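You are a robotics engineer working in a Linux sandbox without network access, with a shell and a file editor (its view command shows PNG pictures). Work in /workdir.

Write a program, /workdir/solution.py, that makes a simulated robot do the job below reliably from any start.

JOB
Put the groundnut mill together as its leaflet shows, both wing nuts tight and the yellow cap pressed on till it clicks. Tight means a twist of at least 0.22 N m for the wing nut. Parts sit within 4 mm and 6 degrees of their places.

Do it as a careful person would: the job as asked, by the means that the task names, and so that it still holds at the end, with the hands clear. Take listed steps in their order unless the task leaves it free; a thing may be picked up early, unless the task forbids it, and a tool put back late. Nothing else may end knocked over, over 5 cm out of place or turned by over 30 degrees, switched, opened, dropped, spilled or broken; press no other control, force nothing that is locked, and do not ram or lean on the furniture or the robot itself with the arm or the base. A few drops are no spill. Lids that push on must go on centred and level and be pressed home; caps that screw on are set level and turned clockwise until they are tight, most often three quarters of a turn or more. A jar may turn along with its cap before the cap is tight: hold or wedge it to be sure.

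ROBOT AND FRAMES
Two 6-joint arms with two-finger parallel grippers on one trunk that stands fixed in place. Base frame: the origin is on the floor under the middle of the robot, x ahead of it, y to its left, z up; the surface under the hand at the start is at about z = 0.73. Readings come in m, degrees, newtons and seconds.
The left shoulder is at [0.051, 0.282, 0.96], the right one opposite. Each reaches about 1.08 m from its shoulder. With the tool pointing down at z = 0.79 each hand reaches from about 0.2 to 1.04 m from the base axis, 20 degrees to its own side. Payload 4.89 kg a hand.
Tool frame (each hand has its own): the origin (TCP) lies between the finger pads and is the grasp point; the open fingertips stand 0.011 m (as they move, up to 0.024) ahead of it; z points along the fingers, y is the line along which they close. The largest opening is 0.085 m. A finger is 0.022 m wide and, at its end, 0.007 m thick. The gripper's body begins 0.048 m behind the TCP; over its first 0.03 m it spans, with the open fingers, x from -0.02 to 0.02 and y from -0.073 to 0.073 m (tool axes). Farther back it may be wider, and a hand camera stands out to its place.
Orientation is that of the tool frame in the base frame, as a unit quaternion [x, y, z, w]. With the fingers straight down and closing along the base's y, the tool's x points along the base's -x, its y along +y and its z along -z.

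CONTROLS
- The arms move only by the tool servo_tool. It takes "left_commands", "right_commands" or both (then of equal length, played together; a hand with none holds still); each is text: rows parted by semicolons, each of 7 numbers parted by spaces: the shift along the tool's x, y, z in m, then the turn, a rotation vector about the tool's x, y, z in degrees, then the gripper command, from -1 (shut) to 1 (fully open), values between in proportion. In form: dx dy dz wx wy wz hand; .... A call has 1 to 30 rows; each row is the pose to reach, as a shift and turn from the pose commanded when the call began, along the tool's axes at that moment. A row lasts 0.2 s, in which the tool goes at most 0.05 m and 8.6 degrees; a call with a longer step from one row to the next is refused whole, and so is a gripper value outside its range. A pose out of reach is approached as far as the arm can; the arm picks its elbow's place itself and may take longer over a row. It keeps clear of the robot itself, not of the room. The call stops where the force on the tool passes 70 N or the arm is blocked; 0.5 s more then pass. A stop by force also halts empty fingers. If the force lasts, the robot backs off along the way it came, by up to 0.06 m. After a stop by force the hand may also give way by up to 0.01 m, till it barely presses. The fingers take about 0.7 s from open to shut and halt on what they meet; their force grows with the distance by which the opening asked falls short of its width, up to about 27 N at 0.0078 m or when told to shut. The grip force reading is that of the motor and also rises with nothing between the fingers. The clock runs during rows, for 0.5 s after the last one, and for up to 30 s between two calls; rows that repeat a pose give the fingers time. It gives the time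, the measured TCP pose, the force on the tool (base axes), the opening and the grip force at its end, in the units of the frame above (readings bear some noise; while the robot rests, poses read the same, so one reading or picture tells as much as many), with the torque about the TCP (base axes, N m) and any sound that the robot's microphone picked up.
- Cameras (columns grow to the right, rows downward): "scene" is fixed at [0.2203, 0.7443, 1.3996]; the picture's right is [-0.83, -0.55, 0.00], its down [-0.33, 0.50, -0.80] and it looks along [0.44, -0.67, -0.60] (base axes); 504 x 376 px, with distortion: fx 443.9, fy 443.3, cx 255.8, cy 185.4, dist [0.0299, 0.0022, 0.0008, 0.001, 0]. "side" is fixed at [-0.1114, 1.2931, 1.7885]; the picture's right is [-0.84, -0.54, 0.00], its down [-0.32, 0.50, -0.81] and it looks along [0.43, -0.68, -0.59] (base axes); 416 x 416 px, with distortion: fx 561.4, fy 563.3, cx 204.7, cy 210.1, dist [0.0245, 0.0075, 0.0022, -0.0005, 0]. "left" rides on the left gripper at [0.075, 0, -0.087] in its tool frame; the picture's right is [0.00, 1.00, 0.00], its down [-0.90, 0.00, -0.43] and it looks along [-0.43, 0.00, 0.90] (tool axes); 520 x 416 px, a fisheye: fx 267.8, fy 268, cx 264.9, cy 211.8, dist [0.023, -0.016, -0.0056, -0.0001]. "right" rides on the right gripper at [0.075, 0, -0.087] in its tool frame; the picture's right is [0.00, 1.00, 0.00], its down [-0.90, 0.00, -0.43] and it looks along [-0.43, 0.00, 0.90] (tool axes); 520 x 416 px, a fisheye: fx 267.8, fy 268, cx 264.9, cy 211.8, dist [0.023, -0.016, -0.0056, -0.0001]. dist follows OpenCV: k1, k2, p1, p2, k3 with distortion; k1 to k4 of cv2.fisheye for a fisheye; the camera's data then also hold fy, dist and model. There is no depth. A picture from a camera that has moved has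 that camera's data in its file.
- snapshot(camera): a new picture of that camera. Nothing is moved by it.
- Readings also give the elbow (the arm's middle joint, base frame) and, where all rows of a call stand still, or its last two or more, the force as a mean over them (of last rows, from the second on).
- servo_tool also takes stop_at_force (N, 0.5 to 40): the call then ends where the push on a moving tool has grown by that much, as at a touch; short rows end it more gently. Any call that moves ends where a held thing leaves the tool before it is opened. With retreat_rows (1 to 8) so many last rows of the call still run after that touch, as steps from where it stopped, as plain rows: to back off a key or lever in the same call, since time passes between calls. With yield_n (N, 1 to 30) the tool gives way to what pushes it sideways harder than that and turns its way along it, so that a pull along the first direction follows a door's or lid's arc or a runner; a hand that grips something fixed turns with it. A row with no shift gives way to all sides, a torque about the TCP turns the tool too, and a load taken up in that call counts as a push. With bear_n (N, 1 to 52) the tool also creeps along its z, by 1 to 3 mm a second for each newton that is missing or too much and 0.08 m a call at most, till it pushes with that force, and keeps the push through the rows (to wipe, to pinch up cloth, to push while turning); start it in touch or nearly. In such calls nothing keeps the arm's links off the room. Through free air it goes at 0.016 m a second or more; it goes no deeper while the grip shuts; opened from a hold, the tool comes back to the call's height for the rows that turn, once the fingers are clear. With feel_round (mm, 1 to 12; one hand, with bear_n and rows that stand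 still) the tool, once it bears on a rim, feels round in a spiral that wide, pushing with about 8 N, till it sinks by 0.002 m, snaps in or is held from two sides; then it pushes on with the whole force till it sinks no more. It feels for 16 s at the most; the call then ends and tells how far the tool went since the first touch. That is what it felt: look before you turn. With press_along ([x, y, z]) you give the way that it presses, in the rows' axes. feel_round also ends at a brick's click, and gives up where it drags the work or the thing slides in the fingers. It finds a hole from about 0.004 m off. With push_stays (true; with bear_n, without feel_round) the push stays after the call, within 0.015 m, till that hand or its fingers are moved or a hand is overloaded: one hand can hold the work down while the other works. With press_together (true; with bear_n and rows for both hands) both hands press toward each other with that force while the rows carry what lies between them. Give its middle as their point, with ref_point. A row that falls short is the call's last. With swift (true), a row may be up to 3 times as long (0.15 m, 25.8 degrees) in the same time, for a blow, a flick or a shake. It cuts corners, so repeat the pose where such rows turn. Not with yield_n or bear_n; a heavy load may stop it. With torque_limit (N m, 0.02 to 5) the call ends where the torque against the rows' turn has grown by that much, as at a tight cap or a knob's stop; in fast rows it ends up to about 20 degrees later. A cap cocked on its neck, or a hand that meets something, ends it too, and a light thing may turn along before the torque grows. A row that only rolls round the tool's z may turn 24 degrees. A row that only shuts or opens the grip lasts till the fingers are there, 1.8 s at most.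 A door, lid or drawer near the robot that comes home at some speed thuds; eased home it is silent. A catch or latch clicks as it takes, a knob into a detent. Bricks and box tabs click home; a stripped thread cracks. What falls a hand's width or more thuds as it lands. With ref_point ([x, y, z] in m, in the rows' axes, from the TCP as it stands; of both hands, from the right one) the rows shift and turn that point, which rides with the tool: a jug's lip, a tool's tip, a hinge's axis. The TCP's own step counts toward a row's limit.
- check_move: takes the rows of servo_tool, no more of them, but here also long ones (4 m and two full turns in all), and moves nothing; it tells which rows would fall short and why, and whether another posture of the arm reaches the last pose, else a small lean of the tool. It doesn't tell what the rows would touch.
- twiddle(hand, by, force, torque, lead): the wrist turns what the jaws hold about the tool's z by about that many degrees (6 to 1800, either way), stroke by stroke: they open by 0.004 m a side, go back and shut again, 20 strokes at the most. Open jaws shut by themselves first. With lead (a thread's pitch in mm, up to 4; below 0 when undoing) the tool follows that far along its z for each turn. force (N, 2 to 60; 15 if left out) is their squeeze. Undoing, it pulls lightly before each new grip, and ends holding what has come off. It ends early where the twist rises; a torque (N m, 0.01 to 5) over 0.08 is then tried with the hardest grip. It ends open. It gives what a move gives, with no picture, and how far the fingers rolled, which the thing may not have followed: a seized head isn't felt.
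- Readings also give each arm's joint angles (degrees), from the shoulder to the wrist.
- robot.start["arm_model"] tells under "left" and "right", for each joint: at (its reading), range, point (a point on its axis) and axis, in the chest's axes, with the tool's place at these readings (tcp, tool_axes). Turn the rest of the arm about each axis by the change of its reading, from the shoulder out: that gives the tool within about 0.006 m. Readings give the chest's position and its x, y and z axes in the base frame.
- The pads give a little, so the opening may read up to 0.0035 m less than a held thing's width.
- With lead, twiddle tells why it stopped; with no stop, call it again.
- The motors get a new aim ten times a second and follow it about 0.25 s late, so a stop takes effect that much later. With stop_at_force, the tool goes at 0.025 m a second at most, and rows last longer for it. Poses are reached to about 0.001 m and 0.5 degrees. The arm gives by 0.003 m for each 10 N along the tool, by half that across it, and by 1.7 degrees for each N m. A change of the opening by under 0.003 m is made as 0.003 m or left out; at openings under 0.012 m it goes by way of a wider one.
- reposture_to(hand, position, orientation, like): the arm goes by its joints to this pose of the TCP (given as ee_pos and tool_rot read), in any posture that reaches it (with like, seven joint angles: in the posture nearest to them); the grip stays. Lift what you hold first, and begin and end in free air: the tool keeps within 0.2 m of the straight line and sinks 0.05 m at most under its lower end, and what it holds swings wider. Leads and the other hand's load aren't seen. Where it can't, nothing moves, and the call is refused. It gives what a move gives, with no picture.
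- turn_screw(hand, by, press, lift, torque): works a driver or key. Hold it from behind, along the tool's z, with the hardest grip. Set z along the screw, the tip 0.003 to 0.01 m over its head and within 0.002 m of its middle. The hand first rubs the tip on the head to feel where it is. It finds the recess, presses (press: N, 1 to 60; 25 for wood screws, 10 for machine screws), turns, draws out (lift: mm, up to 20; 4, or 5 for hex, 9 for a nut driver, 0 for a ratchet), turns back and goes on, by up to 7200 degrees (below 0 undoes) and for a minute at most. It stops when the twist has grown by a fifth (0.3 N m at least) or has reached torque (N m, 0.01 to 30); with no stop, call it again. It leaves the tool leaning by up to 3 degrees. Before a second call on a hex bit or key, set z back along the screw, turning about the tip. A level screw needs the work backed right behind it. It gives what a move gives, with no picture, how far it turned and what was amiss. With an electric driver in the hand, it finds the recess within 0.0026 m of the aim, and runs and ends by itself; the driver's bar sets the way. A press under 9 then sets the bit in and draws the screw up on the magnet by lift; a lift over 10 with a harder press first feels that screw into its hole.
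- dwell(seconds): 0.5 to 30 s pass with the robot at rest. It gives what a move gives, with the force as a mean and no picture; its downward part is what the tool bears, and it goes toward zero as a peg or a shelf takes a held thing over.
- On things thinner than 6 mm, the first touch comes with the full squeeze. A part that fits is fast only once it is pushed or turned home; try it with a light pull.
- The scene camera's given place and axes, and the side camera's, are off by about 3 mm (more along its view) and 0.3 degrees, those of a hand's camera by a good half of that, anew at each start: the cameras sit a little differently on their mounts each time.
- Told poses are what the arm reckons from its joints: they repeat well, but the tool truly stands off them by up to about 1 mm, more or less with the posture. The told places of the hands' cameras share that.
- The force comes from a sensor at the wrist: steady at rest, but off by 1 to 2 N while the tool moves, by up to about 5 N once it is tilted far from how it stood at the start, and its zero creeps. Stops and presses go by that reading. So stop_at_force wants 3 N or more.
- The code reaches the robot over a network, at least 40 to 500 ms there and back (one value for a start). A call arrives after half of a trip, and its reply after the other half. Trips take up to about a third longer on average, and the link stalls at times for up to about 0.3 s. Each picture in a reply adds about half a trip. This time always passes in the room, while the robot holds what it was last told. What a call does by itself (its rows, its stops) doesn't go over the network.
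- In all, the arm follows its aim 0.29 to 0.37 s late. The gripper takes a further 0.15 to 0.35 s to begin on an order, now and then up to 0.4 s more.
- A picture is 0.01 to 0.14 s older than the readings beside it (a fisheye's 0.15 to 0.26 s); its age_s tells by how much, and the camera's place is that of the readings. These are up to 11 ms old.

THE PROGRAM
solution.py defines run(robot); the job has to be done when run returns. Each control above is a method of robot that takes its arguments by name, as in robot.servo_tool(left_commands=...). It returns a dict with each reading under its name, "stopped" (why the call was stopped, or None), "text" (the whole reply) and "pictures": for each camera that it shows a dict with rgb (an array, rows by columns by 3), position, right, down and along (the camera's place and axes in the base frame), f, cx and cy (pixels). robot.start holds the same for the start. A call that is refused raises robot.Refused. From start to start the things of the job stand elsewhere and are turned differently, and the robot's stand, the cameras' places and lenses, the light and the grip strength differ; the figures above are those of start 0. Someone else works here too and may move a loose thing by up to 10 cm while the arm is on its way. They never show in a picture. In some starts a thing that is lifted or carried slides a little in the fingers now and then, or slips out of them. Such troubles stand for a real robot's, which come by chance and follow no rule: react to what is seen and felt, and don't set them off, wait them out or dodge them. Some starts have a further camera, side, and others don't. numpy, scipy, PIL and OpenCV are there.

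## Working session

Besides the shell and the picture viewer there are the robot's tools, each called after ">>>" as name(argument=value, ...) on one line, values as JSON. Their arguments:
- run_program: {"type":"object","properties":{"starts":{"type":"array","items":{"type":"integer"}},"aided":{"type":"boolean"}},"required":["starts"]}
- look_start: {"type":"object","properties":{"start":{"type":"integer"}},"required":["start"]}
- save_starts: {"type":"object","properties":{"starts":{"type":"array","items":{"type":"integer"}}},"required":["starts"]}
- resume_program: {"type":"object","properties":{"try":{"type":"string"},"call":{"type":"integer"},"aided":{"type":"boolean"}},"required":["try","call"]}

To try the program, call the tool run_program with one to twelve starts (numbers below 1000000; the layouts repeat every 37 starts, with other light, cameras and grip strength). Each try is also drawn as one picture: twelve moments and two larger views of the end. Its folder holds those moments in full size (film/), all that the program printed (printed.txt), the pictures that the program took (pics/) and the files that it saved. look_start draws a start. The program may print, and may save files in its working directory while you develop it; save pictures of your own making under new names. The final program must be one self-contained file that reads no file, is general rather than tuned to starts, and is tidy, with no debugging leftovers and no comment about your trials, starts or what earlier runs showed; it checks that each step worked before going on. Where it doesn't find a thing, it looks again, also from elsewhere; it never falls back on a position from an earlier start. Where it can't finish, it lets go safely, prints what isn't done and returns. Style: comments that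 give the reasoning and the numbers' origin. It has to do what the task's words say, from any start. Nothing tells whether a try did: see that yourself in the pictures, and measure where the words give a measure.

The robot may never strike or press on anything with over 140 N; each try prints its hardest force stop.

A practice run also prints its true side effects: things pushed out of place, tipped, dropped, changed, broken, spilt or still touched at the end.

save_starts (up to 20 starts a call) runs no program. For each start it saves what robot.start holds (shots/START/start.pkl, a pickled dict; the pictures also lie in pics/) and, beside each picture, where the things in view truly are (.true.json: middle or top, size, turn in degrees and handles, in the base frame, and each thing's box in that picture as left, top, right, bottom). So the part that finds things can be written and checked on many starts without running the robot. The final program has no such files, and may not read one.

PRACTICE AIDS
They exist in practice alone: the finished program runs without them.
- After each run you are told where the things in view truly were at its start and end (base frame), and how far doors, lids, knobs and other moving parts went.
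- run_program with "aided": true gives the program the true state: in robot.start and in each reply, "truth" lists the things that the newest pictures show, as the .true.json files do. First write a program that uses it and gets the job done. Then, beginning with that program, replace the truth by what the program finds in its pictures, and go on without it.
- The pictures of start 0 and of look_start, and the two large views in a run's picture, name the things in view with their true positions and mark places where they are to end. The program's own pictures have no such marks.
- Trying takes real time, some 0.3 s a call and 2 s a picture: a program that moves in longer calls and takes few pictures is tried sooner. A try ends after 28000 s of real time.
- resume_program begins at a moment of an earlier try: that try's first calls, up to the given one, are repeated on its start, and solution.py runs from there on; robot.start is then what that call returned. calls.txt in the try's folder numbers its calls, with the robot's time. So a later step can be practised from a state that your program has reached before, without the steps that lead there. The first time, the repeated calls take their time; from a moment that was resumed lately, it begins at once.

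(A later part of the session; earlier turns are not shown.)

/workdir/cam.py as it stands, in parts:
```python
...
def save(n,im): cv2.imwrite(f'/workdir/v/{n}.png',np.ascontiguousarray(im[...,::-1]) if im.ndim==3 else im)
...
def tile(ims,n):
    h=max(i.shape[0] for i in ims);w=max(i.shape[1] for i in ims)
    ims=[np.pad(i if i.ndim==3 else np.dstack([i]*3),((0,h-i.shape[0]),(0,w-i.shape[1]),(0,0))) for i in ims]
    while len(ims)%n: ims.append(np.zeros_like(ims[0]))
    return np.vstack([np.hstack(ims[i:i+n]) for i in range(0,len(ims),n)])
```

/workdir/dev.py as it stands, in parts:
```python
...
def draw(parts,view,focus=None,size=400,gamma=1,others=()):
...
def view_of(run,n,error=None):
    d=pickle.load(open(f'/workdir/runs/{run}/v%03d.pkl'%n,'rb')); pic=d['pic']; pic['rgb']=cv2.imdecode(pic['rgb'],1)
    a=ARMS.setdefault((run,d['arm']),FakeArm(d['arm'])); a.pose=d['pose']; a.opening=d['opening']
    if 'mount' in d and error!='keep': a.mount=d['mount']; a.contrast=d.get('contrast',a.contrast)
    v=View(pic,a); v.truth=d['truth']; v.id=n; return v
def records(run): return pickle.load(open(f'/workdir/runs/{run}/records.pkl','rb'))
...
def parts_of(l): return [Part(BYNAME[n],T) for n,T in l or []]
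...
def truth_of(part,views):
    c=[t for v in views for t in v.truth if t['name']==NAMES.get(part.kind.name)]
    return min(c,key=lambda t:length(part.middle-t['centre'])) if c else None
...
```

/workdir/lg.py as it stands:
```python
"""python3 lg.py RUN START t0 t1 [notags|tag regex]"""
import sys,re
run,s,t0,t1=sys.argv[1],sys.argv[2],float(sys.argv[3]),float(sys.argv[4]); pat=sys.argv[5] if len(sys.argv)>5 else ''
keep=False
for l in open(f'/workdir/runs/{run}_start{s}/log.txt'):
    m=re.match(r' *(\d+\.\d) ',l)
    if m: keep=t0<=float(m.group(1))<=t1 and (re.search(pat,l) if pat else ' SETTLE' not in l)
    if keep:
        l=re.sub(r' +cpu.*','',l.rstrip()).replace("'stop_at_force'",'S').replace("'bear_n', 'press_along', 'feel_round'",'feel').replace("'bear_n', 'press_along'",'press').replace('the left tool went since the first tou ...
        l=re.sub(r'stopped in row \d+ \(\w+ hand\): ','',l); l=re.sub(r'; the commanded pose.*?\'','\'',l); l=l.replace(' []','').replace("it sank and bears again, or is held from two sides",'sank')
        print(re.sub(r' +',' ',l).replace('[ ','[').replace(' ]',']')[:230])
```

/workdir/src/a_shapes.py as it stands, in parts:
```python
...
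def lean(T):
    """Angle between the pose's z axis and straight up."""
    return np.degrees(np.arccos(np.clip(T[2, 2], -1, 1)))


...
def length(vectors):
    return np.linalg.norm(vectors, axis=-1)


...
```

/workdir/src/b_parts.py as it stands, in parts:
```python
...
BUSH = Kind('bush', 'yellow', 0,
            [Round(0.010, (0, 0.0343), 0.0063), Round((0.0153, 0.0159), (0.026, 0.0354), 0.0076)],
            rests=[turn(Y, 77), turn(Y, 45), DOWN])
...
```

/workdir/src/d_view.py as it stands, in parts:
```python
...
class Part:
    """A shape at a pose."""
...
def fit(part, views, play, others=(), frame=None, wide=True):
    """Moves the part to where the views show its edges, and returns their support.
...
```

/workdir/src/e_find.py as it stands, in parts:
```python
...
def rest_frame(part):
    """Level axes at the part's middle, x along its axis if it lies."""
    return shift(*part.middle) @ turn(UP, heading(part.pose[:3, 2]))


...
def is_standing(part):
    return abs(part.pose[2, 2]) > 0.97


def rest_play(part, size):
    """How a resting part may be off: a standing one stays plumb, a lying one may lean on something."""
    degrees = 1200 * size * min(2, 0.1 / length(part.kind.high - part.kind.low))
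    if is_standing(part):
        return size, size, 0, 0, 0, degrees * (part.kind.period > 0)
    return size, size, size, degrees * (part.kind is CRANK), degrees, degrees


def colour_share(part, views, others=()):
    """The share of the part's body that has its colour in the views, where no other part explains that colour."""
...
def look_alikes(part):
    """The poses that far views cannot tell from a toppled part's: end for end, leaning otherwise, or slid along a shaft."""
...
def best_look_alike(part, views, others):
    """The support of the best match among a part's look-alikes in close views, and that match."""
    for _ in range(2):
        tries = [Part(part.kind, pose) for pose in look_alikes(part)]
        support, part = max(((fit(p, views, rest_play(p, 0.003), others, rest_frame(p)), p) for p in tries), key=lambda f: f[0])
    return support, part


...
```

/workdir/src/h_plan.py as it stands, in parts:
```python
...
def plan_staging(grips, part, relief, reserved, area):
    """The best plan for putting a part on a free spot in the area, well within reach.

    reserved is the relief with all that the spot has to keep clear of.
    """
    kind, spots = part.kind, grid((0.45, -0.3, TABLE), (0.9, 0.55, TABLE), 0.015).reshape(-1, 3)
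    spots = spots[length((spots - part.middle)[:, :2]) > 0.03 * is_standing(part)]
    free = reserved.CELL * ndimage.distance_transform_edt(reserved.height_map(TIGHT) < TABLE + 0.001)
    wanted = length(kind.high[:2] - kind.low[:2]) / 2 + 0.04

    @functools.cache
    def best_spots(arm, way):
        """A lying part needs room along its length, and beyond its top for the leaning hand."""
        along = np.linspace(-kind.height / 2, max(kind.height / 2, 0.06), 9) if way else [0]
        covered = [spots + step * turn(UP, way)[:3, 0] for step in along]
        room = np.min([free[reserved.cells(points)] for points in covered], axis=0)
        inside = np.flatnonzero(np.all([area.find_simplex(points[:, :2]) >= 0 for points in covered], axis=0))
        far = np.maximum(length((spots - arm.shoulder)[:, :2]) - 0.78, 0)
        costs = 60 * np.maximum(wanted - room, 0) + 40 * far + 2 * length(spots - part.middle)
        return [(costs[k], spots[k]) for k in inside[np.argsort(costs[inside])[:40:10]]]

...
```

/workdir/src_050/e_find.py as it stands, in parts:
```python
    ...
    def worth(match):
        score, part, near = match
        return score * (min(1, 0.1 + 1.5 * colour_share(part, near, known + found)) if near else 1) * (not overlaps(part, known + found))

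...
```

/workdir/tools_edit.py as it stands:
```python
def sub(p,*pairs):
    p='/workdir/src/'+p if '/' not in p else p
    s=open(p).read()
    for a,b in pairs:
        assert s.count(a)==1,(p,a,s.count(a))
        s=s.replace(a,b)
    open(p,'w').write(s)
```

```bash
cd /workdir; cat > e1.py <<'E'
from tools_edit import sub
sub('h_plan.py',
 ("""    wanted = length(kind.high[:2] - kind.low[:2]) / 2 + 0.04
""","""    size = kind.high[:2] - kind.low[:2]
    needed, wanted = size.min() / 2, length(size) / 2 + 0.04
"""),
 ("costs = 60 * np.maximum(wanted - room, 0) + 40 * far","costs = 10 * (room < needed) + 60 * np.maximum(wanted - room, 0) + 40 * far"))
E
python3 e1.py; python3 t_c.py | grep -v "^\[\|spare"
```

```text
6 [np.float64(7.0), np.float64(7.3), np.float64(7.1), np.float64(7.3), np.float64(6.9), np.float64(7.1)]
left cost 7.0/13.1 tilt 20->0 roll 73->27 w 0.003 goal [0.87   0.29   0.7469] lean 0
held [1.0921 0.3022 0.7639] 0.7311494710381218 [ 0.3304 -0.0885 -0.9397] 0.03705458043768904
54
left cost 6.9/13.0 tilt 20->0 roll 73->27 w 0.003 goal [0.87   0.29   0.7469] lean 0
  need -1.0438558654124463e-06 -0.00575186073851186 0.010571291849626907
  need 0.02262779124821923 0.002918165371433079 0.03478267585923611
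  need 0.04971897557701044 0.0007365938091974389 0.05784639350177434
left cost 7.1/13.2 tilt 20->0 roll 105->58 w 0.003 goal [0.87   0.29   0.7469] lean 0
  need 0.003505169150984977 -0.008264340475588217 0.0010575957980704098
  need 0.023679518467646044 0.0006543754351221454 0.025061191909842684
  need 0.032480792625738775 0.004543781419310222 0.04935583705388935
left cost 6.9/13.2 tilt 20->0 roll 73->-62 w 0.003 goal [0.87   0.29   0.7469] lean 0
  need -1.0438558654124463e-06 -0.00575186073851186 0.010571291849626907
  need 0.02262779124821923 0.002918165371433079 0.03478267585923611
  need 0.04971897557701044 0.0007365938091974389 0.05784639350177434
```

```bash
cd /workdir; python3 build.py resume 066_start502 83 stop 3
```

```text
2500 lines
```

>>> resume_program(try="runs/066_start502", call=83, aided=true)

```text
start 502: the program ran to its end; ended at 487 s after 122 calls; force stops 0; side effects: none; picture: runs/067_start502/film.png
truly, at the start (base frame, m): mill base middle [0.804, 0.101, 0.823], turned -94.0 degrees; paste pan middle [1.004, 0.301, 0.747], turned -93.0 degrees; spindle bush middle [0.959, 0.131, 0.748], turned 75.0 degrees; mill spindle middle [0.861, -0.115, 0.843], turned -76.0 degrees; grinding burr middle [0.611, 0.321, 0.737], turned -156.0 degrees; feed worm middle [0.88, 0.366, 0.75], turned 1.0 degrees; post spacer middle [0.914, 0.216, 0.762], turned -148.0 degrees; post spacer middle [0.846, -0.212, 0.762], turned 32.0 degrees; post spacer middle [0.946, 0.023, 0.762], turned -101.0 degrees; post spacer middle [0.674, -0.003, 0.762], turned 114.0 degrees; grinding plate middle [0.679, 0.089, 0.736], turned -90.0 degrees; mill hopper middle [0.766, 0.27, 0.76], turned -73.0 degrees; mill bridge middle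 [0.609, 0.062, 0.736], turned -90.0 degrees; mill crank middle [0.668, -0.167, 0.759], turned -109.0 degrees; wing nut middle [0.626, 0.222, 0.739], turned -27.0 degrees; wing nut middle [0.659, -0.056, 0.739], turned 39.0 degrees
truly, at the end (base frame, m): mill base middle [0.804, 0.101, 0.823], turned -94.0 degrees; paste pan middle [0.803, 0.1, 0.761], turned -99.0 degrees; spindle bush middle [0.804, 0.101, 0.767], turned 71.0 degrees; mill spindle middle [0.804, 0.101, 0.852], turned -33.0 degrees; grinding burr middle [0.611, 0.321, 0.737], turned -156.0 degrees; feed worm middle [0.88, 0.366, 0.75], turned 1.0 degrees; post spacer middle [0.914, 0.216, 0.762], turned -148.0 degrees; post spacer middle [0.846, -0.212, 0.762], turned 32.0 degrees; post spacer middle [0.946, 0.023, 0.762], turned -101.0 degrees; post spacer middle [0.674, -0.003, 0.762], turned 114.0 degrees; grinding plate middle [0.679, 0.089, 0.736], turned -90.0 degrees; mill hopper middle [0.766, 0.27, 0.76], turned -73.0 degrees; mill bridge middle [0.609, 0.062, 0.736], turned -90.0 degrees; mill crank middle [0.668, -0.167, 0.759], turned -109.0 degrees; wing nut middle [0.626, 0.222, 0.739], turned -27.0 degrees; wing nut middle [0.659, -0.056, 0.739], turned 39.0 degrees
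Not done: test ends. Still to finish: burr, worm, spacer, spacer, plate, hopper, spacer, spacer, bridge, wing nut, wing nut, crank, cap
```

```bash
cd /workdir; python3 lg.py 067 502 190 1200 'RETRY|TOPPLED|REFIT|PLAN|SEATED|STEP|LOAD|LOWERED|  pan' | cut -c1-170 | head -24; python3 lg.py 066 500 0 1100 'RETRY|TOPPLED|REFIT|PLAN|SEATED|LOAD|LOWERED|  bush' | cut -c1-150 | head -40
```

```text
 199.2 STEP 83 recover 1 pan
 294.0 STEP 135 advance 1 pan
 294.0 PLAN pan [1.0904 0.3021 0.7469] left cost 5.3/11.2 tilt 20->0 roll 56->58 rise 0.000 goal [0.87 0.29 0.73]
 326.0 REFIT pan [1.0914 0.3025 0.7469] sup 0.61 moved [1. 0.4 0.] rot [0. 0. 0.] ERR [1.4 -0.5 -0.1] tilt 0/0.0 [56]
 348.2 STEP 150 advance 1 pan
 348.2 PLAN pan [0.87 0.29 0.7469] left cost 0.1/0.1 tilt 0->0 roll -105->-111 rise 0.000 goal [0.8036 0.101 0.744]
 360.0 REFIT bush [0.804 0.1007 0.7667] sup 0.59 moved [0.5 -0.1 0.] rot [0. 0. 0.] ERR [0. -0.3 -0.3] tilt 0/0.0 [57, 58]
 360.0 PLAN pan [0.87 0.29 0.7469] left cost 0.0/0.1 tilt 0->0 roll -120->-111 rise 0.000 goal [0.8036 0.1008 0.744]
 368.4 REFIT pan [0.87 0.2898 0.7469] sup 0.65 moved [0. -0.2 0.] rot [0. 0. 0.] ERR [0. -0.2 -0.1] tilt 0/0.0 [59]
 385.2 LOAD pan [0.8036 0.1018 0.8108] sup 0.63 moved [0.4 -0. -0.8] rot [0. 0.2 -0.] ERR [0.6 0.8 0.8] tilt 0/0.4 why 0.62 [60]
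 393.7 LOWERED foot 0.015 through 0.017
 407.1 REFIT bush [0.804 0.1005 0.7667] sup 0.62 moved [-0. -0.2 0.] rot [0. 0. 0.] ERR [0. -0.5 -0.3] tilt 0/0.0 [61, 62]
 407.1 SEATED pan [0.8038 0.1005 0.7605] sup 0.70 moved [0. -0.3 -0.4] rot [0. 0. 0.] ERR [0.8 0.5 -0.5] tilt 0/0.0 colour 0.7439 through 0.4414 [61, 62]
 407.1 STEP 175 advance 2 spindle
 407.1 PLAN spindle [0.8594 -0.1154 0.8424] right cost 1.7/2.7 tilt 15->15 roll 13->30 rise 0.000 goal [0.804 0.1005 0.751]
 430.9 REFIT bush [0.8034 0.1007 0.7667] sup 0.53 moved [-0.3 0.7 0.] rot [0. 0. 0.] ERR [-0.6 -0.3 -0.3] tilt 0/0.0 [63, 64]
 430.9 PLAN spindle [0.8594 -0.1154 0.8424] right cost 1.0/2.0 tilt 15->15 roll 13->30 rise 0.000 goal [0.8035 0.1003 0.751]
 438.9 REFIT spindle [0.8599 -0.1158 0.8424] sup 0.42 moved [0.5 -0.4 0.] rot [0. 0. -1.8] ERR [-1.1 -0.8 -0.6] yaw 8.6 tilt 0/0.0 [65]
 455.7 LOAD spindle [0.8031 0.1008 0.8936] sup 0.46 moved [-0.4 0.6 0.1] rot [0.1 0.2 -0.] ERR [0.1 -1.2 -0.4] yaw -1.6 tilt 0/0.1 why 0.48 [66]
 462.7 LOWERED foot 0.0211 through 0.024
 475.8 REFIT spindle [0.8046 0.1002 0.8514] sup 0.40 moved [1. -0.1 0.] rot [0. 0. 1.] ERR [0.6 -0.8 -0.6] yaw -0.5 tilt 0/0.0 [67, 68]
 475.8 SEATED spindle [0.8044 0.1006 0.85] sup 0.43 moved [0.7 0.4 -1.4] rot [0. 0. 4.9] ERR [0.4 -0.4 -2.] yaw 3.4 tilt 0/0.0 colour 0.6212 through 0.1784 [67, 68]
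 79.4 PLAN bush [0.8761 0.0539 0.7477] left cost 1.0/1.0 tilt 0->0 roll 31->35 rise 0.000 goal [0.7574 0.1328 0.749]
 126.0 PLAN bush [0.8761 0.0539 0.7477] left cost 0.3/0.3 tilt 0->0 roll 61->65 rise 0.000 goal [0.7576 0.1325 0.749]
 132.9 REFIT bush [0.8762 0.0522 0.7477] sup 0.48 moved [0.2 -1.6 0.] rot [0. 0. 0.] [27]
 145.4 RETRY why the bush slipped out of the fingers
 254.8 TOPPLED bush [0.8328 0.0831 0.7477] sup 0.43 moved [0.1 -0.8 0.] rot [0. 0. 0.] [52, 53]
 254.8 PLAN bush [0.8328 0.0831 0.7477] left cost 0.1/0.1 tilt 0->0 roll -31->-25 rise 0.000 goal [0.7571 0.1331 0.749]
 267.9 PLAN bush [0.8328 0.0831 0.7477] left cost 0.0/0.1 tilt 0->0 roll -1->-25 rise 0.000 goal [0.7573 0.1328 0.749]
 274.7 REFIT bush [0.8319 0.0824 0.7477] sup 0.51 moved [-0.9 -0.7 0.] rot [0. 0. 0.] [56]
 284.8 RETRY why the bush slipped out of the fingers
 395.8 TOPPLED bush [0.8253 0.0843 0.7464] sup 0.40 moved [-7.2 1. -1.3] rot [4.5 28.2 -11.6] [81, 82]
 395.8 PLAN bush [0.8253 0.0843 0.7503] left cost 2.4/3.4 tilt 15->14 roll -0->-46 rise 0.006 goal [0.7572 0.1335 0.749]
 408.3 PLAN bush [0.8253 0.0843 0.7503] left cost 2.4/3.4 tilt 15->14 roll -0->-46 rise 0.006 goal [0.7571 0.1327 0.749]
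 415.8 REFIT bush [0.8258 0.0836 0.7503] sup 0.26 moved [0.4 -0.7 0.] rot [-0. -0. 1.4] [85]
 429.4 LOAD bush [0.7573 0.1324 0.7999] sup 0.26 moved [-0.3 0.1 -0.5] rot [-0. -0.3 0.] why 0.26 [86]
 433.0 LOWERED foot 0.0454 through 0.0276
 451.4 LOWERED foot 0.0422 through 0.0276
 467.4 LOWERED foot 0.0384 through 0.0276
 489.2 LOWERED foot 0.0363 through 0.0276
 502.1 LOWERED foot 0.0334 through 0.0276
 505.0 LOAD bush [0.7526 0.1428 0.8045] sup 0.19 moved [-0.6 -0.5 -4.5] rot [0.2 1.9 -0.1] why 0.30 [87]
 508.6 LOWERED foot 0.0452 through 0.0276
 529.4 LOWERED foot 0.0454 through 0.0276
 529.4 LOWERED foot 0.0454 through 0.0276
 531.7 LOAD bush [0.7492 0.1387 0.7996] sup 0.21 moved [-0.5 -0.1 0.1] rot [-0. 1. 0.] why 0.27 [88]
 535.5 LOWERED foot 0.0441 through 0.0276
 551.0 LOWERED foot 0.0396 through 0.0276
 572.7 LOWERED foot 0.0388 through 0.0276
 580.6 LOWERED foot 0.037 through 0.0276
 583.2 LOAD bush [0.7554 0.1387 0.7975] sup 0.25 moved [1.7 0.4 1.8] rot [0.2 3.1 -0.] why 0.34 [89]
 587.2 LOWERED foot 0.04 through 0.0276
 605.0 LOWERED foot 0.0346 through 0.0276
 615.6 LOWERED foot 0.0352 through 0.0276
 622.5 LOWERED foot 0.0343 through 0.0276
 625.4 RETRY why the bush does not go in
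 657.1 SEATED bush [0.7585 0.133 0.772] sup 0.23 moved [0.4 0.4 5.3] rot [0. 0. -0.] colour 0.0 through 0.5319 [90, 91]
 657.1 SEATED bush [0.7583 0.1333 0.7761] sup 0.23 moved [0.3 0.7 9.4] rot [-0.4 -0.5 -0.] colour 0.0 through 0.513 [90, 91]
 765.4 TOPPLED bush [0.8268 0.0836 0.7477] sup 0.44 moved [-0.2 -1.4 0.] rot [0. 0. 0.] [116, 117]
 765.4 PLAN bush [0.8268 0.0836 0.7477] left cost 0.0/0.1 tilt 0->0 roll -91->-115 rise 0.000 goal [0.7581 0.1341 0.749]
 777.5 PLAN bush [0.8268 0.0836 0.7477] left cost 0.1/0.1 tilt 0->0 roll -106->-115 rise 0.000 goal [0.7585 0.1329 0.749]
 784.0 REFIT bush [0.8305 0.0828 0.7477] sup 0.06 moved [3.7 -0.8 0.] rot [0. 0. 0.] [120]
```

```bash
cd /workdir; cat > t_c.py <<'E'
from off import *
run='066_start500'
R=records(run); r=[r for r in R if r['tag']=='toppled'][1]
V=[view_of(run,n) for n in r['views']]; mill=parts_of(r['mill'])
a=Part(BUSH,r['before']); b=Part(BUSH,r['part'][1]); print(a.middle,lean(a.pose),b.middle,lean(b.pose))
res=[]
for T in look_alikes(a):
    p=Part(BUSH,T); s=fit(p,V,rest_play(p,0.003),mill,rest_frame(p)); res.append((s,round(lean(T)),round(lean(p.pose)),p.middle,p))
print('standing',res[0][:4]); print('down',res[1][:4])
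for x in sorted(res,key=lambda x:-x[0])[:5]: print(x[:4])
v85=view_of(run,85); v86=view_of(run,86); l=[r for r in R if r['tag']=='load'][0]
save('a',tile([draw([res[0][4]],v,size=300) for v in V]+[draw([b],v,size=300) for v in V]+[draw([b],v85,size=300),draw([Part(BUSH,l['part'][1])],v86,size=300)],3))
E
python3 t_c.py
```

```text
[0.8325 0.0833 0.7477] 0.0 [0.8253 0.0843 0.7464] 28.54061444877396
standing (np.float64(0.39195383141937545), 0, 0, array([0.8331, 0.0814, 0.7477]))
down (np.float64(0.19695424262212266), 180, 180, array([0.8291, 0.0783, 0.7477]))
(np.float64(0.3963360740717472), 45, 32, array([0.8253, 0.0849, 0.7478]))
(np.float64(0.39195383141937545), 0, 0, array([0.8331, 0.0814, 0.7477]))
(np.float64(0.3888210672758019), 45, 31, array([0.8283, 0.0884, 0.749 ]))
(np.float64(0.3833056453062789), 45, 36, array([0.8258, 0.0879, 0.7483]))
(np.float64(0.3711635546119619), 45, 30, array([0.8306, 0.0892, 0.7488]))
```

View /workdir/v/a.png

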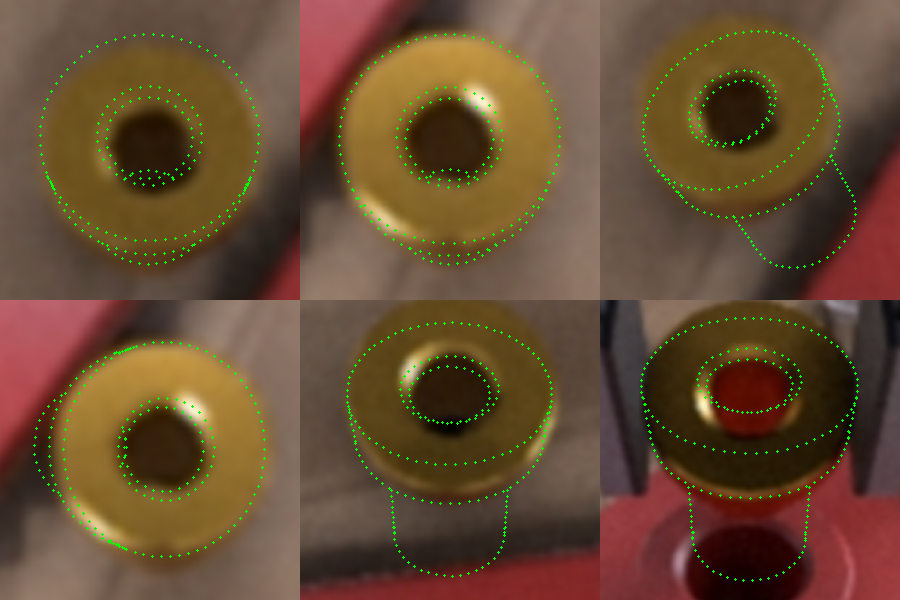

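```bash
cd /workdir; cat > t_c.py <<'E'
from off import *
for run,k in (('066_start500',0),('066_start500',1),('066_start500',2),('065_start474',0),('065_start474',1),('065_start474',2),('065_start474',3)):
    R=records(run); r=[r for r in R if r['tag']=='toppled'][k]
    V=[view_of(run,n) for n in r['views']]; mill=parts_of(r['mill'])
    a=Part(BUSH,r['before']); res=[]
    for T in look_alikes(a):
        p=Part(BUSH,T); s=fit(p,V,rest_play(p,0.003),mill,rest_frame(p)); res.append((s,colour_share(p,V),lean(p.pose)))
    t=truth_of(a,V); f=lambda x:'%.2f c%.2f l%.0f'%x
    print(run,t and t['tilt'],'| stand',f(res[0]),'| down',f(res[1]),'|',[f(x) for x in sorted(res[2:],key=lambda x:-x[0]-0.5*x[1])[:4]])
E
python3 t_c.py
```

```text
066_start500 None | stand 0.44 c0.95 l0 | down 0.20 c0.84 l180 | ['0.37 c0.83 l26', '0.37 c0.81 l33', '0.35 c0.80 l29', '0.37 c0.78 l31']
066_start500 None | stand 0.39 c0.95 l0 | down 0.20 c0.82 l180 | ['0.39 c0.86 l31', '0.40 c0.84 l32', '0.37 c0.87 l30', '0.38 c0.83 l36']
066_start500 None | stand 0.44 c0.96 l0 | down 0.14 c0.83 l180 | ['0.38 c0.84 l29', '0.36 c0.57 l86', '0.36 c0.57 l86', '0.20 c0.88 l142']
065_start474 45 | stand 0.15 c0.83 l0 | down 0.13 c0.82 l180 | ['0.44 c0.90 l47', '0.44 c0.90 l48', '0.33 c0.90 l37', '0.24 c0.84 l75']
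065_start474 79 | stand 0.11 c0.65 l0 | down 0.12 c0.68 l180 | ['0.40 c0.92 l80', '0.40 c0.92 l80', '0.22 c0.79 l95', '0.19 c0.82 l51']
065_start474 79 | stand 0.20 c0.60 l0 | down 0.17 c0.62 l180 | ['0.50 c0.82 l79', '0.50 c0.82 l79', '0.34 c0.73 l63', '0.31 c0.75 l72']
065_start474 0 | stand 0.50 c0.89 l0 | down 0.15 c0.76 l180 | ['0.32 c0.80 l40', '0.29 c0.80 l41', '0.24 c0.81 l148', '0.24 c0.80 l148']
```

```bash
cd /workdir; cat > e1.py <<'E'
from tools_edit import sub
sub('e_find.py',
 ("""    for _ in range(2):
        tries = [Part(part.kind, pose) for pose in look_alikes(part)]
        support, part = max(((fit(p, views, rest_play(p, 0.003), others, rest_frame(p)), p) for p in tries), key=lambda f: f[0])
""","""    def worth(result):
        \"\"\"A leaning bush has more play than a standing one, and can gain about 0.1 by that alone.\"\"\"
        support, match = result
        return support + 0.1 * (match.kind is BUSH and is_standing(match))

    for _ in range(2):
        tries = [Part(part.kind, pose) for pose in look_alikes(part)]
        support, part = max(((fit(p, views, rest_play(p, 0.003), others, rest_frame(p)), p) for p in tries), key=worth)
"""))
E
python3 e1.py; python3 lg.py 066 500 780 900 'RETRY|TOPPLED|REFIT|PLAN|SEATED|LOAD|LOWERED|  bush' | cut -c1-150 | head; python3 lg.py 066 500 615 660 | cut -c1-190 | tail -22; python3 build.py
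```

```text
 784.0 REFIT bush [0.8305 0.0828 0.7477] sup 0.06 moved [3.7 -0.8 0.] rot [0. 0. 0.] [120]
 784.0 RETRY why the bush is not where it was
 883.8 TOPPLED bush [0.874 0.0031 0.7477] sup 0.43 moved [0.1 0.5 0.] rot [0. 0. 0.] [145, 146]
 883.8 PLAN bush [0.874 0.0031 0.7477] right cost 1.0/3.1 tilt 15->15 roll -20->9 rise 0.000 goal [0.758 0.1344 0.749]
 896.6 PLAN bush [0.874 0.0031 0.7477] right cost 1.2/3.3 tilt 15->15 roll 43->9 rise 0.000 goal [0.7589 0.1335 0.749]
 615.6 . 261 l 7 [0.751 0.1439 0.8064] roll -47.3 tilt 20.0 w 0.0308 F [-0.3, 0.1, -0.4] tw 0.02 [S] ['F']
 615.6 LOWERED foot 0.0352 through 0.0276
 621.4 . 262 l 3 [0.7508 0.1437 0.8055] roll -47.8 tilt 20.3 w 0.0308 F [0.5, 0.0, 0.3] tw -0.01 [feel] ['went: [-0.0002, 0.0, -0.0005]', 'sank']
 622.5 . 263 l 6 [0.7508 0.1437 0.8055] roll -47.8 tilt 20.3 w 0.0308 F [0.4, -0.4, 0.4] tw -0.00 [S] ['F']
 622.5 LOWERED foot 0.0343 through 0.0276
 622.5 NUDGE why [0.8 -0.4 -0.3] [0.282 0.0392 -0.4769]
 625.4 . 264 l 11 [0.7515 0.1432 0.8228] roll -47.8 tilt 19.1 w 0.0308 F [-0.4, 0.7, -1.4] tw -0.01 [S]
 625.4 RETRY why the bush does not go in
 625.4 STEP 264 recover 0 bush
 630.5 . 265 l 7 [0.7515 0.1432 0.9127] roll -47.8 tilt 19.1 w 0.0308 F [-0.6, 0.4, -1.2] tw -0.01 [S]
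 638.3 . 266 l 13 [0.8314 0.0824 0.8353] roll 0.6 tilt 9.5 w 0.0308 F [-0.2, -0.5, -0.4] tw 0.02 [S]
 641.0 . 267 l 4 [0.8312 0.0824 0.7946] roll 1.0 tilt 9.5 w 0.0308 F [-0.4, -0.3, 0.1] tw 0.00 [S]
 643.7 . 268 l 14 [0.8317 0.0822 0.7703] roll 1.0 tilt 9.5 w 0.0308 F [-0.2, -0.5, 1.4] tw 0.01 [S] ['F']
 645.6 . 269 l 4 [0.8317 0.0822 0.7704] roll 1.0 tilt 9.5 w 0.0453 F [-0.5, -0.4, 1.1] tw 0.01
 646.9 . 270 l 3 [0.8313 0.0822 0.7948] roll 1.1 tilt 9.5 w 0.0453 F [-0.1, -0.4, 0.4] tw 0.01
 649.6 . 271 l 10 [0.831 0.0828 0.9508] roll 1.0 tilt 9.5 w 0.0453 F [-0.2, -0.3, 0.6] tw 0.03
 654.1 . 272 l 16 [0.7575 0.1326 0.961] roll 84.6 tilt 0.5 w 0.0850 F [0.0, -0.3, 0.5] tw 0.01
 657.1 . 274 l 11 [0.7578 0.1325 0.9609] roll -95.3 tilt 0.3 w 0.0850 F [-0.3, -0.1, 0.9] tw 0.02
 657.1 MILL base [0.7581 0.1327 0.8232] sup 0.55 moved [0.9 0. 0.] rot [0. 0. 0.4] [90, 91]
 657.1 SEATED bush [0.7585 0.133 0.772] sup 0.23 moved [0.4 0.4 5.3] rot [0. 0. -0.] colour 0.0 through 0.5319 [90, 91]
 657.1 SEATED bush [0.7583 0.1333 0.7761] sup 0.23 moved [0.3 0.7 9.4] rot [-0.4 -0.5 -0.] colour 0.0 through 0.513 [90, 91]
 659.7 . 276 l 7 [0.7568 0.133 1.0503] roll -95.2 tilt 0.4 w 0.0850 F [-0.3, 0.0, 0.3] tw 0.02
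2500 lines
```

>>> run_program(starts=[508,509,510,511,512,513,514,515], aided=false)

```text
start 508: the program ran to its end; ended at 1911 s after 733 calls; force stops 0; side effects: none; picture: runs/068_start508/film.png
truly, at the start (base frame, m): mill base middle [0.769, 0.192, 0.823], turned -87.0 degrees; paste pan middle [0.784, 0.354, 0.747], turned 89.0 degrees; spindle bush middle [0.496, 0.358, 0.748], turned 52.0 degrees; mill spindle middle [0.741, -0.016, 0.843], turned -65.0 degrees; grinding burr middle [0.555, 0.445, 0.737], turned 161.0 degrees; feed worm middle [0.672, 0.293, 0.75], turned -145.0 degrees; post spacer middle [0.829, -0.035, 0.762], turned 4.0 degrees; post spacer middle [0.904, 0.0, 0.762], turned -99.0 degrees; post spacer middle [0.791, 0.013, 0.774], turned -116.0 degrees; post spacer middle [0.862, 0.204, 0.762], turned 77.0 degrees; grinding plate middle [0.646, 0.173, 0.736], turned -96.0 degrees; mill hopper middle [0.666, 0.445, 0.76], turned -86.0 degrees; mill bridge middle [0.554, 0.084, 0.736], turned -92.0 degrees; mill crank middle [0.61, 0.014, 0.759], turned -99.0 degrees; wing nut middle [0.544, -0.103, 0.739], turned 3.0 degrees; wing nut middle [0.541, -0.04, 0.739], turned 93.0 degrees
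truly, at the end (base frame, m): mill base middle [0.769, 0.192, 0.823], turned -87.0 degrees; paste pan middle [0.77, 0.191, 0.761], turned 77.0 degrees; spindle bush middle [0.769, 0.192, 0.767], turned 37.0 degrees; mill spindle middle [0.769, 0.191, 0.852], turned -27.0 degrees; grinding burr middle [0.769, 0.191, 0.799], turned 96.0 degrees; feed worm middle [0.769, 0.191, 0.826], turned -146.0 degrees; post spacer middle [0.773, 0.124, 0.853], turned 6.0 degrees; post spacer middle [0.766, 0.259, 0.853], turned -101.0 degrees; post spacer middle [0.773, 0.124, 0.776], turned -138.0 degrees; post spacer middle [0.766, 0.26, 0.776], turned 83.0 degrees; grinding plate middle [0.769, 0.192, 0.814], turned -87.0 degrees; mill hopper middle [0.769, 0.191, 0.841], turned 112.0 degrees; mill bridge middle [0.769, 0.191, 0.891], turned -87.0 degrees; mill crank middle [0.771, 0.147, 0.952], turned -87.0 degrees; wing nut middle [0.766, 0.26, 0.906], turned 3.0 degrees; wing nut middle [0.773, 0.124, 0.906], turned 78.0 degrees
Trying again: the burr slipped out of the fingers.
Trying again: the hopper slipped out of the fingers.
The mill is together.

start 509: the program ran to its end; ended at 1753 s after 790 calls; force stops 0; side effects: none; picture: runs/068_start509/film.png
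truly, at the start (base frame, m): mill base middle [0.745, 0.154, 0.823], turned -153.0 degrees; paste pan middle [0.783, 0.335, 0.747], turned 1.0 degrees; spindle bush middle [0.566, 0.266, 0.748], turned -125.0 degrees; mill spindle middle [0.743, -0.03, 0.843], turned -79.0 degrees; grinding burr middle [0.521, 0.356, 0.737], turned -22.0 degrees; feed worm middle [0.453, 0.027, 0.75], turned -135.0 degrees; post spacer middle [0.844, -0.035, 0.762], turned -172.0 degrees; post spacer middle [0.587, 0.095, 0.774], turned 153.0 degrees; post spacer middle [0.479, -0.143, 0.762], turned -50.0 degrees; post spacer middle [0.488, -0.09, 0.762], turned -124.0 degrees; grinding plate middle [0.585, 0.125, 0.736], turned -90.0 degrees; mill hopper middle [0.659, 0.38, 0.76], turned 109.0 degrees; mill bridge middle [0.509, 0.141, 0.736], turned -91.0 degrees; mill crank middle [0.534, -0.102, 0.759], turned -85.0 degrees; wing nut middle [0.613, -0.092, 0.739], turned 146.0 degrees; wing nut middle [0.446, -0.035, 0.739], turned -79.0 degrees
truly, at the end (base frame, m): mill base middle [0.745, 0.155, 0.823], turned -153.0 degrees; paste pan middle [0.744, 0.154, 0.761], turned -18.0 degrees; spindle bush middle [0.745, 0.155, 0.767], turned -156.0 degrees; mill spindle middle [0.745, 0.155, 0.852], turned -91.0 degrees; grinding burr middle [0.745, 0.155, 0.799], turned -29.0 degrees; feed worm middle [0.744, 0.155, 0.826], turned -151.0 degrees; post spacer middle [0.805, 0.186, 0.853], turned -161.0 degrees; post spacer middle [0.684, 0.123, 0.776], turned 135.0 degrees; post spacer middle [0.684, 0.123, 0.853], turned -22.0 degrees; post spacer middle [0.805, 0.185, 0.776], turned -75.0 degrees; grinding plate middle [0.745, 0.154, 0.814], turned -153.0 degrees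; mill hopper middle [0.745, 0.154, 0.841], turned 90.0 degrees; mill bridge middle [0.745, 0.154, 0.891], turned -153.0 degrees; mill crank middle [0.707, 0.134, 0.952], turned -151.0 degrees; wing nut middle [0.684, 0.124, 0.906], turned 133.0 degrees; wing nut middle [0.805, 0.186, 0.906], turned -81.0 degrees
Trying again: the bush slipped out of the fingers.
Trying again: the bush is not where it was.
Trying again: the crank slipped out of the fingers.
The mill is together.

start 510: the program ran to its end; ended at 1504 s after 616 calls; force stops 0; side effects: none; picture: runs/068_start510/film.png
truly, at the start (base frame, m): mill base middle [0.84, 0.019, 0.823], turned 72.0 degrees; paste pan middle [0.883, 0.261, 0.747], turned 47.0 degrees; spindle bush middle [0.665, 0.135, 0.748], turned -83.0 degrees; mill spindle middle [0.85, -0.18, 0.843], turned -90.0 degrees; grinding burr middle [0.579, 0.278, 0.737], turned -81.0 degrees; feed worm middle [0.615, 0.176, 0.75], turned -2.0 degrees; post spacer middle [0.928, -0.12, 0.762], turned 149.0 degrees; post spacer middle [0.927, -0.254, 0.762], turned 17.0 degrees; post spacer middle [0.603, -0.062, 0.762], turned 152.0 degrees; post spacer middle [0.748, -0.12, 0.762], turned 16.0 degrees; grinding plate middle [0.689, 0.01, 0.736], turned -86.0 degrees; mill hopper middle [0.724, 0.249, 0.76], turned 126.0 degrees; mill bridge middle [0.568, -0.077, 0.736], turned -86.0 degrees; mill crank middle [0.656, -0.171, 0.759], turned 104.0 degrees; wing nut middle [0.954, -0.044, 0.739], turned 116.0 degrees; wing nut middle [0.583, -0.204, 0.739], turned -115.0 degrees
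truly, at the end (base frame, m): mill base middle [0.841, 0.019, 0.823], turned 72.0 degrees; paste pan middle [0.841, 0.02, 0.761], turned 29.0 degrees; spindle bush middle [0.841, 0.02, 0.767], turned -100.0 degrees; mill spindle middle [0.841, 0.02, 0.852], turned -109.0 degrees; grinding burr middle [0.841, 0.02, 0.799], turned -106.0 degrees; feed worm middle [0.841, 0.02, 0.826], turned 13.0 degrees; post spacer middle [0.861, 0.084, 0.776], turned 148.0 degrees; post spacer middle [0.862, 0.084, 0.853], turned 41.0 degrees; post spacer middle [0.82, -0.045, 0.776], turned 158.0 degrees; post spacer middle [0.82, -0.045, 0.853], turned 13.0 degrees; grinding plate middle [0.841, 0.019, 0.814], turned -108.0 degrees; mill hopper middle [0.841, 0.019, 0.841], turned 107.0 degrees; mill bridge middle [0.841, 0.02, 0.891], turned -108.0 degrees; mill crank middle [0.855, 0.062, 0.952], turned 71.0 degrees; wing nut middle [0.862, 0.084, 0.906], turned 103.0 degrees; wing nut middle [0.82, -0.045, 0.906], turned -136.0 degrees
The mill is together.

start 511: the program ran to its end; ended at 1680 s after 727 calls; force stops 0; side effects: none; picture: runs/068_start511/film.png
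truly, at the start (base frame, m): mill base middle [0.733, 0.231, 0.823], turned -90.0 degrees; paste pan middle [0.806, 0.472, 0.747], turned -97.0 degrees; spindle bush middle [0.836, 0.218, 0.748], turned 125.0 degrees; mill spindle middle [0.748, 0.015, 0.843], turned -93.0 degrees; grinding burr middle [0.521, 0.451, 0.737], turned -173.0 degrees; feed worm middle [0.719, 0.523, 0.75], turned 10.0 degrees; post spacer middle [0.837, 0.319, 0.762], turned -126.0 degrees; post spacer middle [0.696, 0.363, 0.762], turned 132.0 degrees; post spacer middle [0.819, -0.007, 0.762], turned 36.0 degrees; post spacer middle [0.87, 0.02, 0.762], turned 138.0 degrees; grinding plate middle [0.591, 0.212, 0.736], turned 98.0 degrees; mill hopper middle [0.631, 0.476, 0.76], turned -102.0 degrees; mill bridge middle [0.498, 0.238, 0.736], turned -101.0 degrees; mill crank middle [0.785, 0.112, 0.759], turned -3.0 degrees; wing nut middle [0.569, 0.333, 0.739], turned -5.0 degrees; wing nut middle [0.49, 0.043, 0.739], turned 29.0 degrees
truly, at the end (base frame, m): mill base middle [0.733, 0.231, 0.823], turned -90.0 degrees; paste pan middle [0.733, 0.232, 0.761], turned -112.0 degrees; spindle bush middle [0.733, 0.231, 0.767], turned 137.0 degrees; mill spindle middle [0.733, 0.23, 0.852], turned -89.0 degrees; grinding burr middle [0.733, 0.231, 0.799], turned 149.0 degrees; feed worm middle [0.732, 0.231, 0.826], turned -29.0 degrees; post spacer middle [0.733, 0.299, 0.853], turned -126.0 degrees; post spacer middle [0.733, 0.162, 0.776], turned 117.0 degrees; post spacer middle [0.733, 0.163, 0.853], turned 51.0 degrees; post spacer middle [0.733, 0.299, 0.776], turned 150.0 degrees; grinding plate middle [0.733, 0.231, 0.814], turned 90.0 degrees; mill hopper middle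 [0.733, 0.231, 0.841], turned -132.0 degrees; mill bridge middle [0.733, 0.231, 0.891], turned -90.0 degrees; mill crank middle [0.733, 0.187, 0.952], turned -89.0 degrees; wing nut middle [0.733, 0.299, 0.906], turned -48.0 degrees; wing nut middle [0.733, 0.163, 0.906], turned 15.0 degrees
Trying again: the bush slipped out of the fingers.
Trying again: the bush is not to be seen.
Trying again: the burr slipped out of the fingers.
The mill is together.

start 512: the program ran to its end; ended at 1358 s after 573 calls; force stops 0; side effects: none; picture: runs/068_start512/film.png
truly, at the start (base frame, m): mill base middle [0.75, 0.153, 0.823], turned -88.0 degrees; paste pan middle [0.843, 0.357, 0.747], turned 24.0 degrees; spindle bush middle [0.945, 0.379, 0.748], turned -104.0 degrees; mill spindle middle [0.753, -0.02, 0.843], turned -88.0 degrees; grinding burr middle [0.518, 0.467, 0.737], turned -64.0 degrees; feed worm middle [0.532, 0.399, 0.75], turned 173.0 degrees; post spacer middle [0.903, 0.245, 0.762], turned -60.0 degrees; post spacer middle [0.656, -0.115, 0.762], turned -51.0 degrees; post spacer middle [0.6, 0.251, 0.762], turned -64.0 degrees; post spacer middle [0.851, 0.059, 0.762], turned 103.0 degrees; grinding plate middle [0.633, 0.203, 0.736], turned -88.0 degrees; mill hopper middle [0.646, 0.365, 0.76], turned -138.0 degrees; mill bridge middle [0.524, 0.18, 0.736], turned -85.0 degrees; mill crank middle [0.591, -0.046, 0.759], turned -88.0 degrees; wing nut middle [0.607, 0.08, 0.739], turned -103.0 degrees; wing nut middle [0.541, -0.008, 0.739], turned -117.0 degrees
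truly, at the end (base frame, m): mill base middle [0.75, 0.153, 0.823], turned -88.0 degrees; paste pan middle [0.749, 0.154, 0.761], turned 11.0 degrees; spindle bush middle [0.75, 0.153, 0.767], turned -117.0 degrees; mill spindle middle [0.75, 0.153, 0.852], turned -88.0 degrees; grinding burr middle [0.75, 0.154, 0.799], turned -90.0 degrees; feed worm middle [0.75, 0.154, 0.826], turned 152.0 degrees; post spacer middle [0.748, 0.222, 0.853], turned -59.0 degrees; post spacer middle [0.748, 0.222, 0.776], turned -34.0 degrees; post spacer middle [0.752, 0.085, 0.776], turned -78.0 degrees; post spacer middle [0.752, 0.085, 0.853], turned 106.0 degrees; grinding plate middle [0.75, 0.153, 0.814], turned -89.0 degrees; mill hopper middle [0.749, 0.153, 0.841], turned -152.0 degrees; mill bridge middle [0.75, 0.154, 0.891], turned -89.0 degrees; mill crank middle [0.752, 0.11, 0.952], turned -88.0 degrees; wing nut middle [0.748, 0.221, 0.906], turned -118.0 degrees; wing nut middle [0.751, 0.085, 0.906], turned -136.0 degrees
The mill is together.

start 513: the program ran to its end; ended at 1422 s after 591 calls; force stops 0; side effects: none; picture: runs/068_start513/film.png
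truly, at the start (base frame, m): mill base middle [0.713, 0.064, 0.823], turned -92.0 degrees; paste pan middle [0.789, 0.257, 0.747], turned -30.0 degrees; spindle bush middle [0.481, 0.367, 0.748], turned -62.0 degrees; mill spindle middle [0.805, -0.122, 0.843], turned -87.0 degrees; grinding burr middle [0.506, 0.233, 0.737], turned -127.0 degrees; feed worm middle [0.825, 0.129, 0.75], turned -114.0 degrees; post spacer middle [0.833, -0.218, 0.762], turned -103.0 degrees; post spacer middle [0.663, -0.201, 0.762], turned -83.0 degrees; post spacer middle [0.501, -0.131, 0.762], turned -50.0 degrees; post spacer middle [0.484, -0.192, 0.762], turned -114.0 degrees; grinding plate middle [0.556, 0.092, 0.736], turned -85.0 degrees; mill hopper middle [0.614, 0.336, 0.76], turned -95.0 degrees; mill bridge middle [0.475, 0.055, 0.736], turned 92.0 degrees; mill crank middle [0.55, -0.11, 0.759], turned -94.0 degrees; wing nut middle [0.479, -0.073, 0.739], turned 31.0 degrees; wing nut middle [0.812, 0.049, 0.739], turned 38.0 degrees
truly, at the end (base frame, m): mill base middle [0.713, 0.064, 0.823], turned -93.0 degrees; paste pan middle [0.713, 0.065, 0.761], turned -48.0 degrees; spindle bush middle [0.713, 0.064, 0.767], turned -91.0 degrees; mill spindle middle [0.713, 0.063, 0.852], turned -92.0 degrees; grinding burr middle [0.713, 0.064, 0.799], turned -152.0 degrees; feed worm middle [0.713, 0.064, 0.826], turned -151.0 degrees; post spacer middle [0.716, 0.132, 0.853], turned -73.0 degrees; post spacer middle [0.709, -0.004, 0.776], turned -71.0 degrees; post spacer middle [0.716, 0.132, 0.776], turned -17.0 degrees; post spacer middle [0.71, -0.003, 0.853], turned -89.0 degrees; grinding plate middle [0.713, 0.064, 0.814], turned -93.0 degrees;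 mill hopper middle [0.713, 0.064, 0.841], turned -114.0 degrees; mill bridge middle [0.713, 0.064, 0.891], turned 87.0 degrees; mill crank middle [0.712, 0.02, 0.952], turned -92.0 degrees; wing nut middle [0.71, -0.004, 0.906], turned -2.0 degrees; wing nut middle [0.716, 0.132, 0.906], turned 73.0 degrees
The mill is together.

start 514: the program ran to its end; ended at 1415 s after 605 calls; force stops 0; side effects: none; picture: runs/068_start514/film.png
truly, at the start (base frame, m): mill base middle [0.878, 0.117, 0.823], turned -90.0 degrees; paste pan middle [0.907, 0.328, 0.747], turned -20.0 degrees; spindle bush middle [0.854, -0.006, 0.748], turned -8.0 degrees; mill spindle middle [0.846, -0.136, 0.843], turned -91.0 degrees; grinding burr middle [0.61, 0.265, 0.737], turned 107.0 degrees; feed worm middle [0.692, 0.189, 0.75], turned 59.0 degrees; post spacer middle [0.68, -0.038, 0.762], turned -116.0 degrees; post spacer middle [0.963, -0.121, 0.762], turned -36.0 degrees; post spacer middle [0.622, 0.019, 0.762], turned 39.0 degrees; post spacer middle [0.614, -0.199, 0.762], turned 133.0 degrees; grinding plate middle [0.717, 0.038, 0.736], turned -86.0 degrees; mill hopper middle [0.767, 0.298, 0.76], turned -90.0 degrees; mill bridge middle [0.596, 0.107, 0.736], turned -67.0 degrees; mill crank middle [0.697, -0.142, 0.759], turned -66.0 degrees; wing nut middle [0.605, -0.131, 0.739], turned -135.0 degrees; wing nut middle [0.942, -0.042, 0.739], turned 5.0 degrees
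truly, at the end (base frame, m): mill base middle [0.878, 0.117, 0.823], turned -90.0 degrees; paste pan middle [0.879, 0.117, 0.761], turned -34.0 degrees; spindle bush middle [0.878, 0.117, 0.767], turned 7.0 degrees; mill spindle middle [0.878, 0.117, 0.852], turned -90.0 degrees; grinding burr middle [0.878, 0.118, 0.799], turned 89.0 degrees; feed worm middle [0.878, 0.117, 0.826], turned 29.0 degrees; post spacer middle [0.878, 0.185, 0.776], turned -93.0 degrees; post spacer middle [0.878, 0.185, 0.853], turned -7.0 degrees; post spacer middle [0.878, 0.049, 0.776], turned 65.0 degrees; post spacer middle [0.878, 0.05, 0.853], turned 162.0 degrees; grinding plate middle [0.879, 0.118, 0.814], turned -90.0 degrees; mill hopper middle [0.878, 0.118, 0.841], turned -107.0 degrees; mill bridge middle [0.879, 0.118, 0.891], turned -90.0 degrees; mill crank middle [0.878, 0.074, 0.952], turned -90.0 degrees; wing nut middle [0.878, 0.049, 0.906], turned -179.0 degrees; wing nut middle [0.878, 0.185, 0.906], turned -13.0 degrees
The mill is together.

start 515: the program ran to its end; ended at 1372 s after 587 calls; force stops 0; side effects: none; picture: runs/068_start515/film.png
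truly, at the start (base frame, m): mill base middle [0.86, 0.148, 0.823], turned -6.0 degrees; paste pan middle [0.87, 0.365, 0.747], turned -91.0 degrees; spindle bush middle [0.571, 0.482, 0.748], turned 158.0 degrees; mill spindle middle [0.834, -0.003, 0.843], turned -90.0 degrees; grinding burr middle [0.59, 0.331, 0.737], turned 73.0 degrees; feed worm middle [0.767, 0.457, 0.75], turned -12.0 degrees; post spacer middle [0.715, 0.089, 0.762], turned 149.0 degrees; post spacer middle [0.866, 0.263, 0.762], turned -42.0 degrees; post spacer middle [0.961, 0.052, 0.762], turned -111.0 degrees; post spacer middle [0.725, -0.041, 0.762], turned -51.0 degrees; grinding plate middle [0.697, 0.175, 0.736], turned -88.0 degrees; mill hopper middle [0.703, 0.367, 0.76], turned 163.0 degrees; mill bridge middle [0.589, 0.197, 0.736], turned -103.0 degrees; mill crank middle [0.641, -0.056, 0.759], turned 167.0 degrees; wing nut middle [0.656, 0.039, 0.739], turned 106.0 degrees; wing nut middle [1.02, -0.085, 0.739], turned 57.0 degrees
truly, at the end (base frame, m): mill base middle [0.86, 0.148, 0.823], turned -6.0 degrees; paste pan middle [0.861, 0.147, 0.761], turned -112.0 degrees; spindle bush middle [0.861, 0.148, 0.767], turned 128.0 degrees; mill spindle middle [0.861, 0.148, 0.852], turned -126.0 degrees; grinding burr middle [0.861, 0.148, 0.799], turned 58.0 degrees; feed worm middle [0.861, 0.148, 0.826], turned -5.0 degrees; post spacer middle [0.928, 0.141, 0.776], turned 171.0 degrees; post spacer middle [0.792, 0.155, 0.853], turned -78.0 degrees; post spacer middle [0.928, 0.141, 0.853], turned -140.0 degrees; post spacer middle [0.793, 0.155, 0.776], turned -64.0 degrees; grinding plate middle [0.861, 0.148, 0.814], turned -6.0 degrees; mill hopper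 middle [0.86, 0.149, 0.841], turned 140.0 degrees; mill bridge middle [0.86, 0.148, 0.891], turned 174.0 degrees; mill crank middle [0.818, 0.153, 0.952], turned 174.0 degrees; wing nut middle [0.928, 0.141, 0.906], turned 103.0 degrees; wing nut middle [0.793, 0.155, 0.906], turned 52.0 degrees
The mill is together.
```

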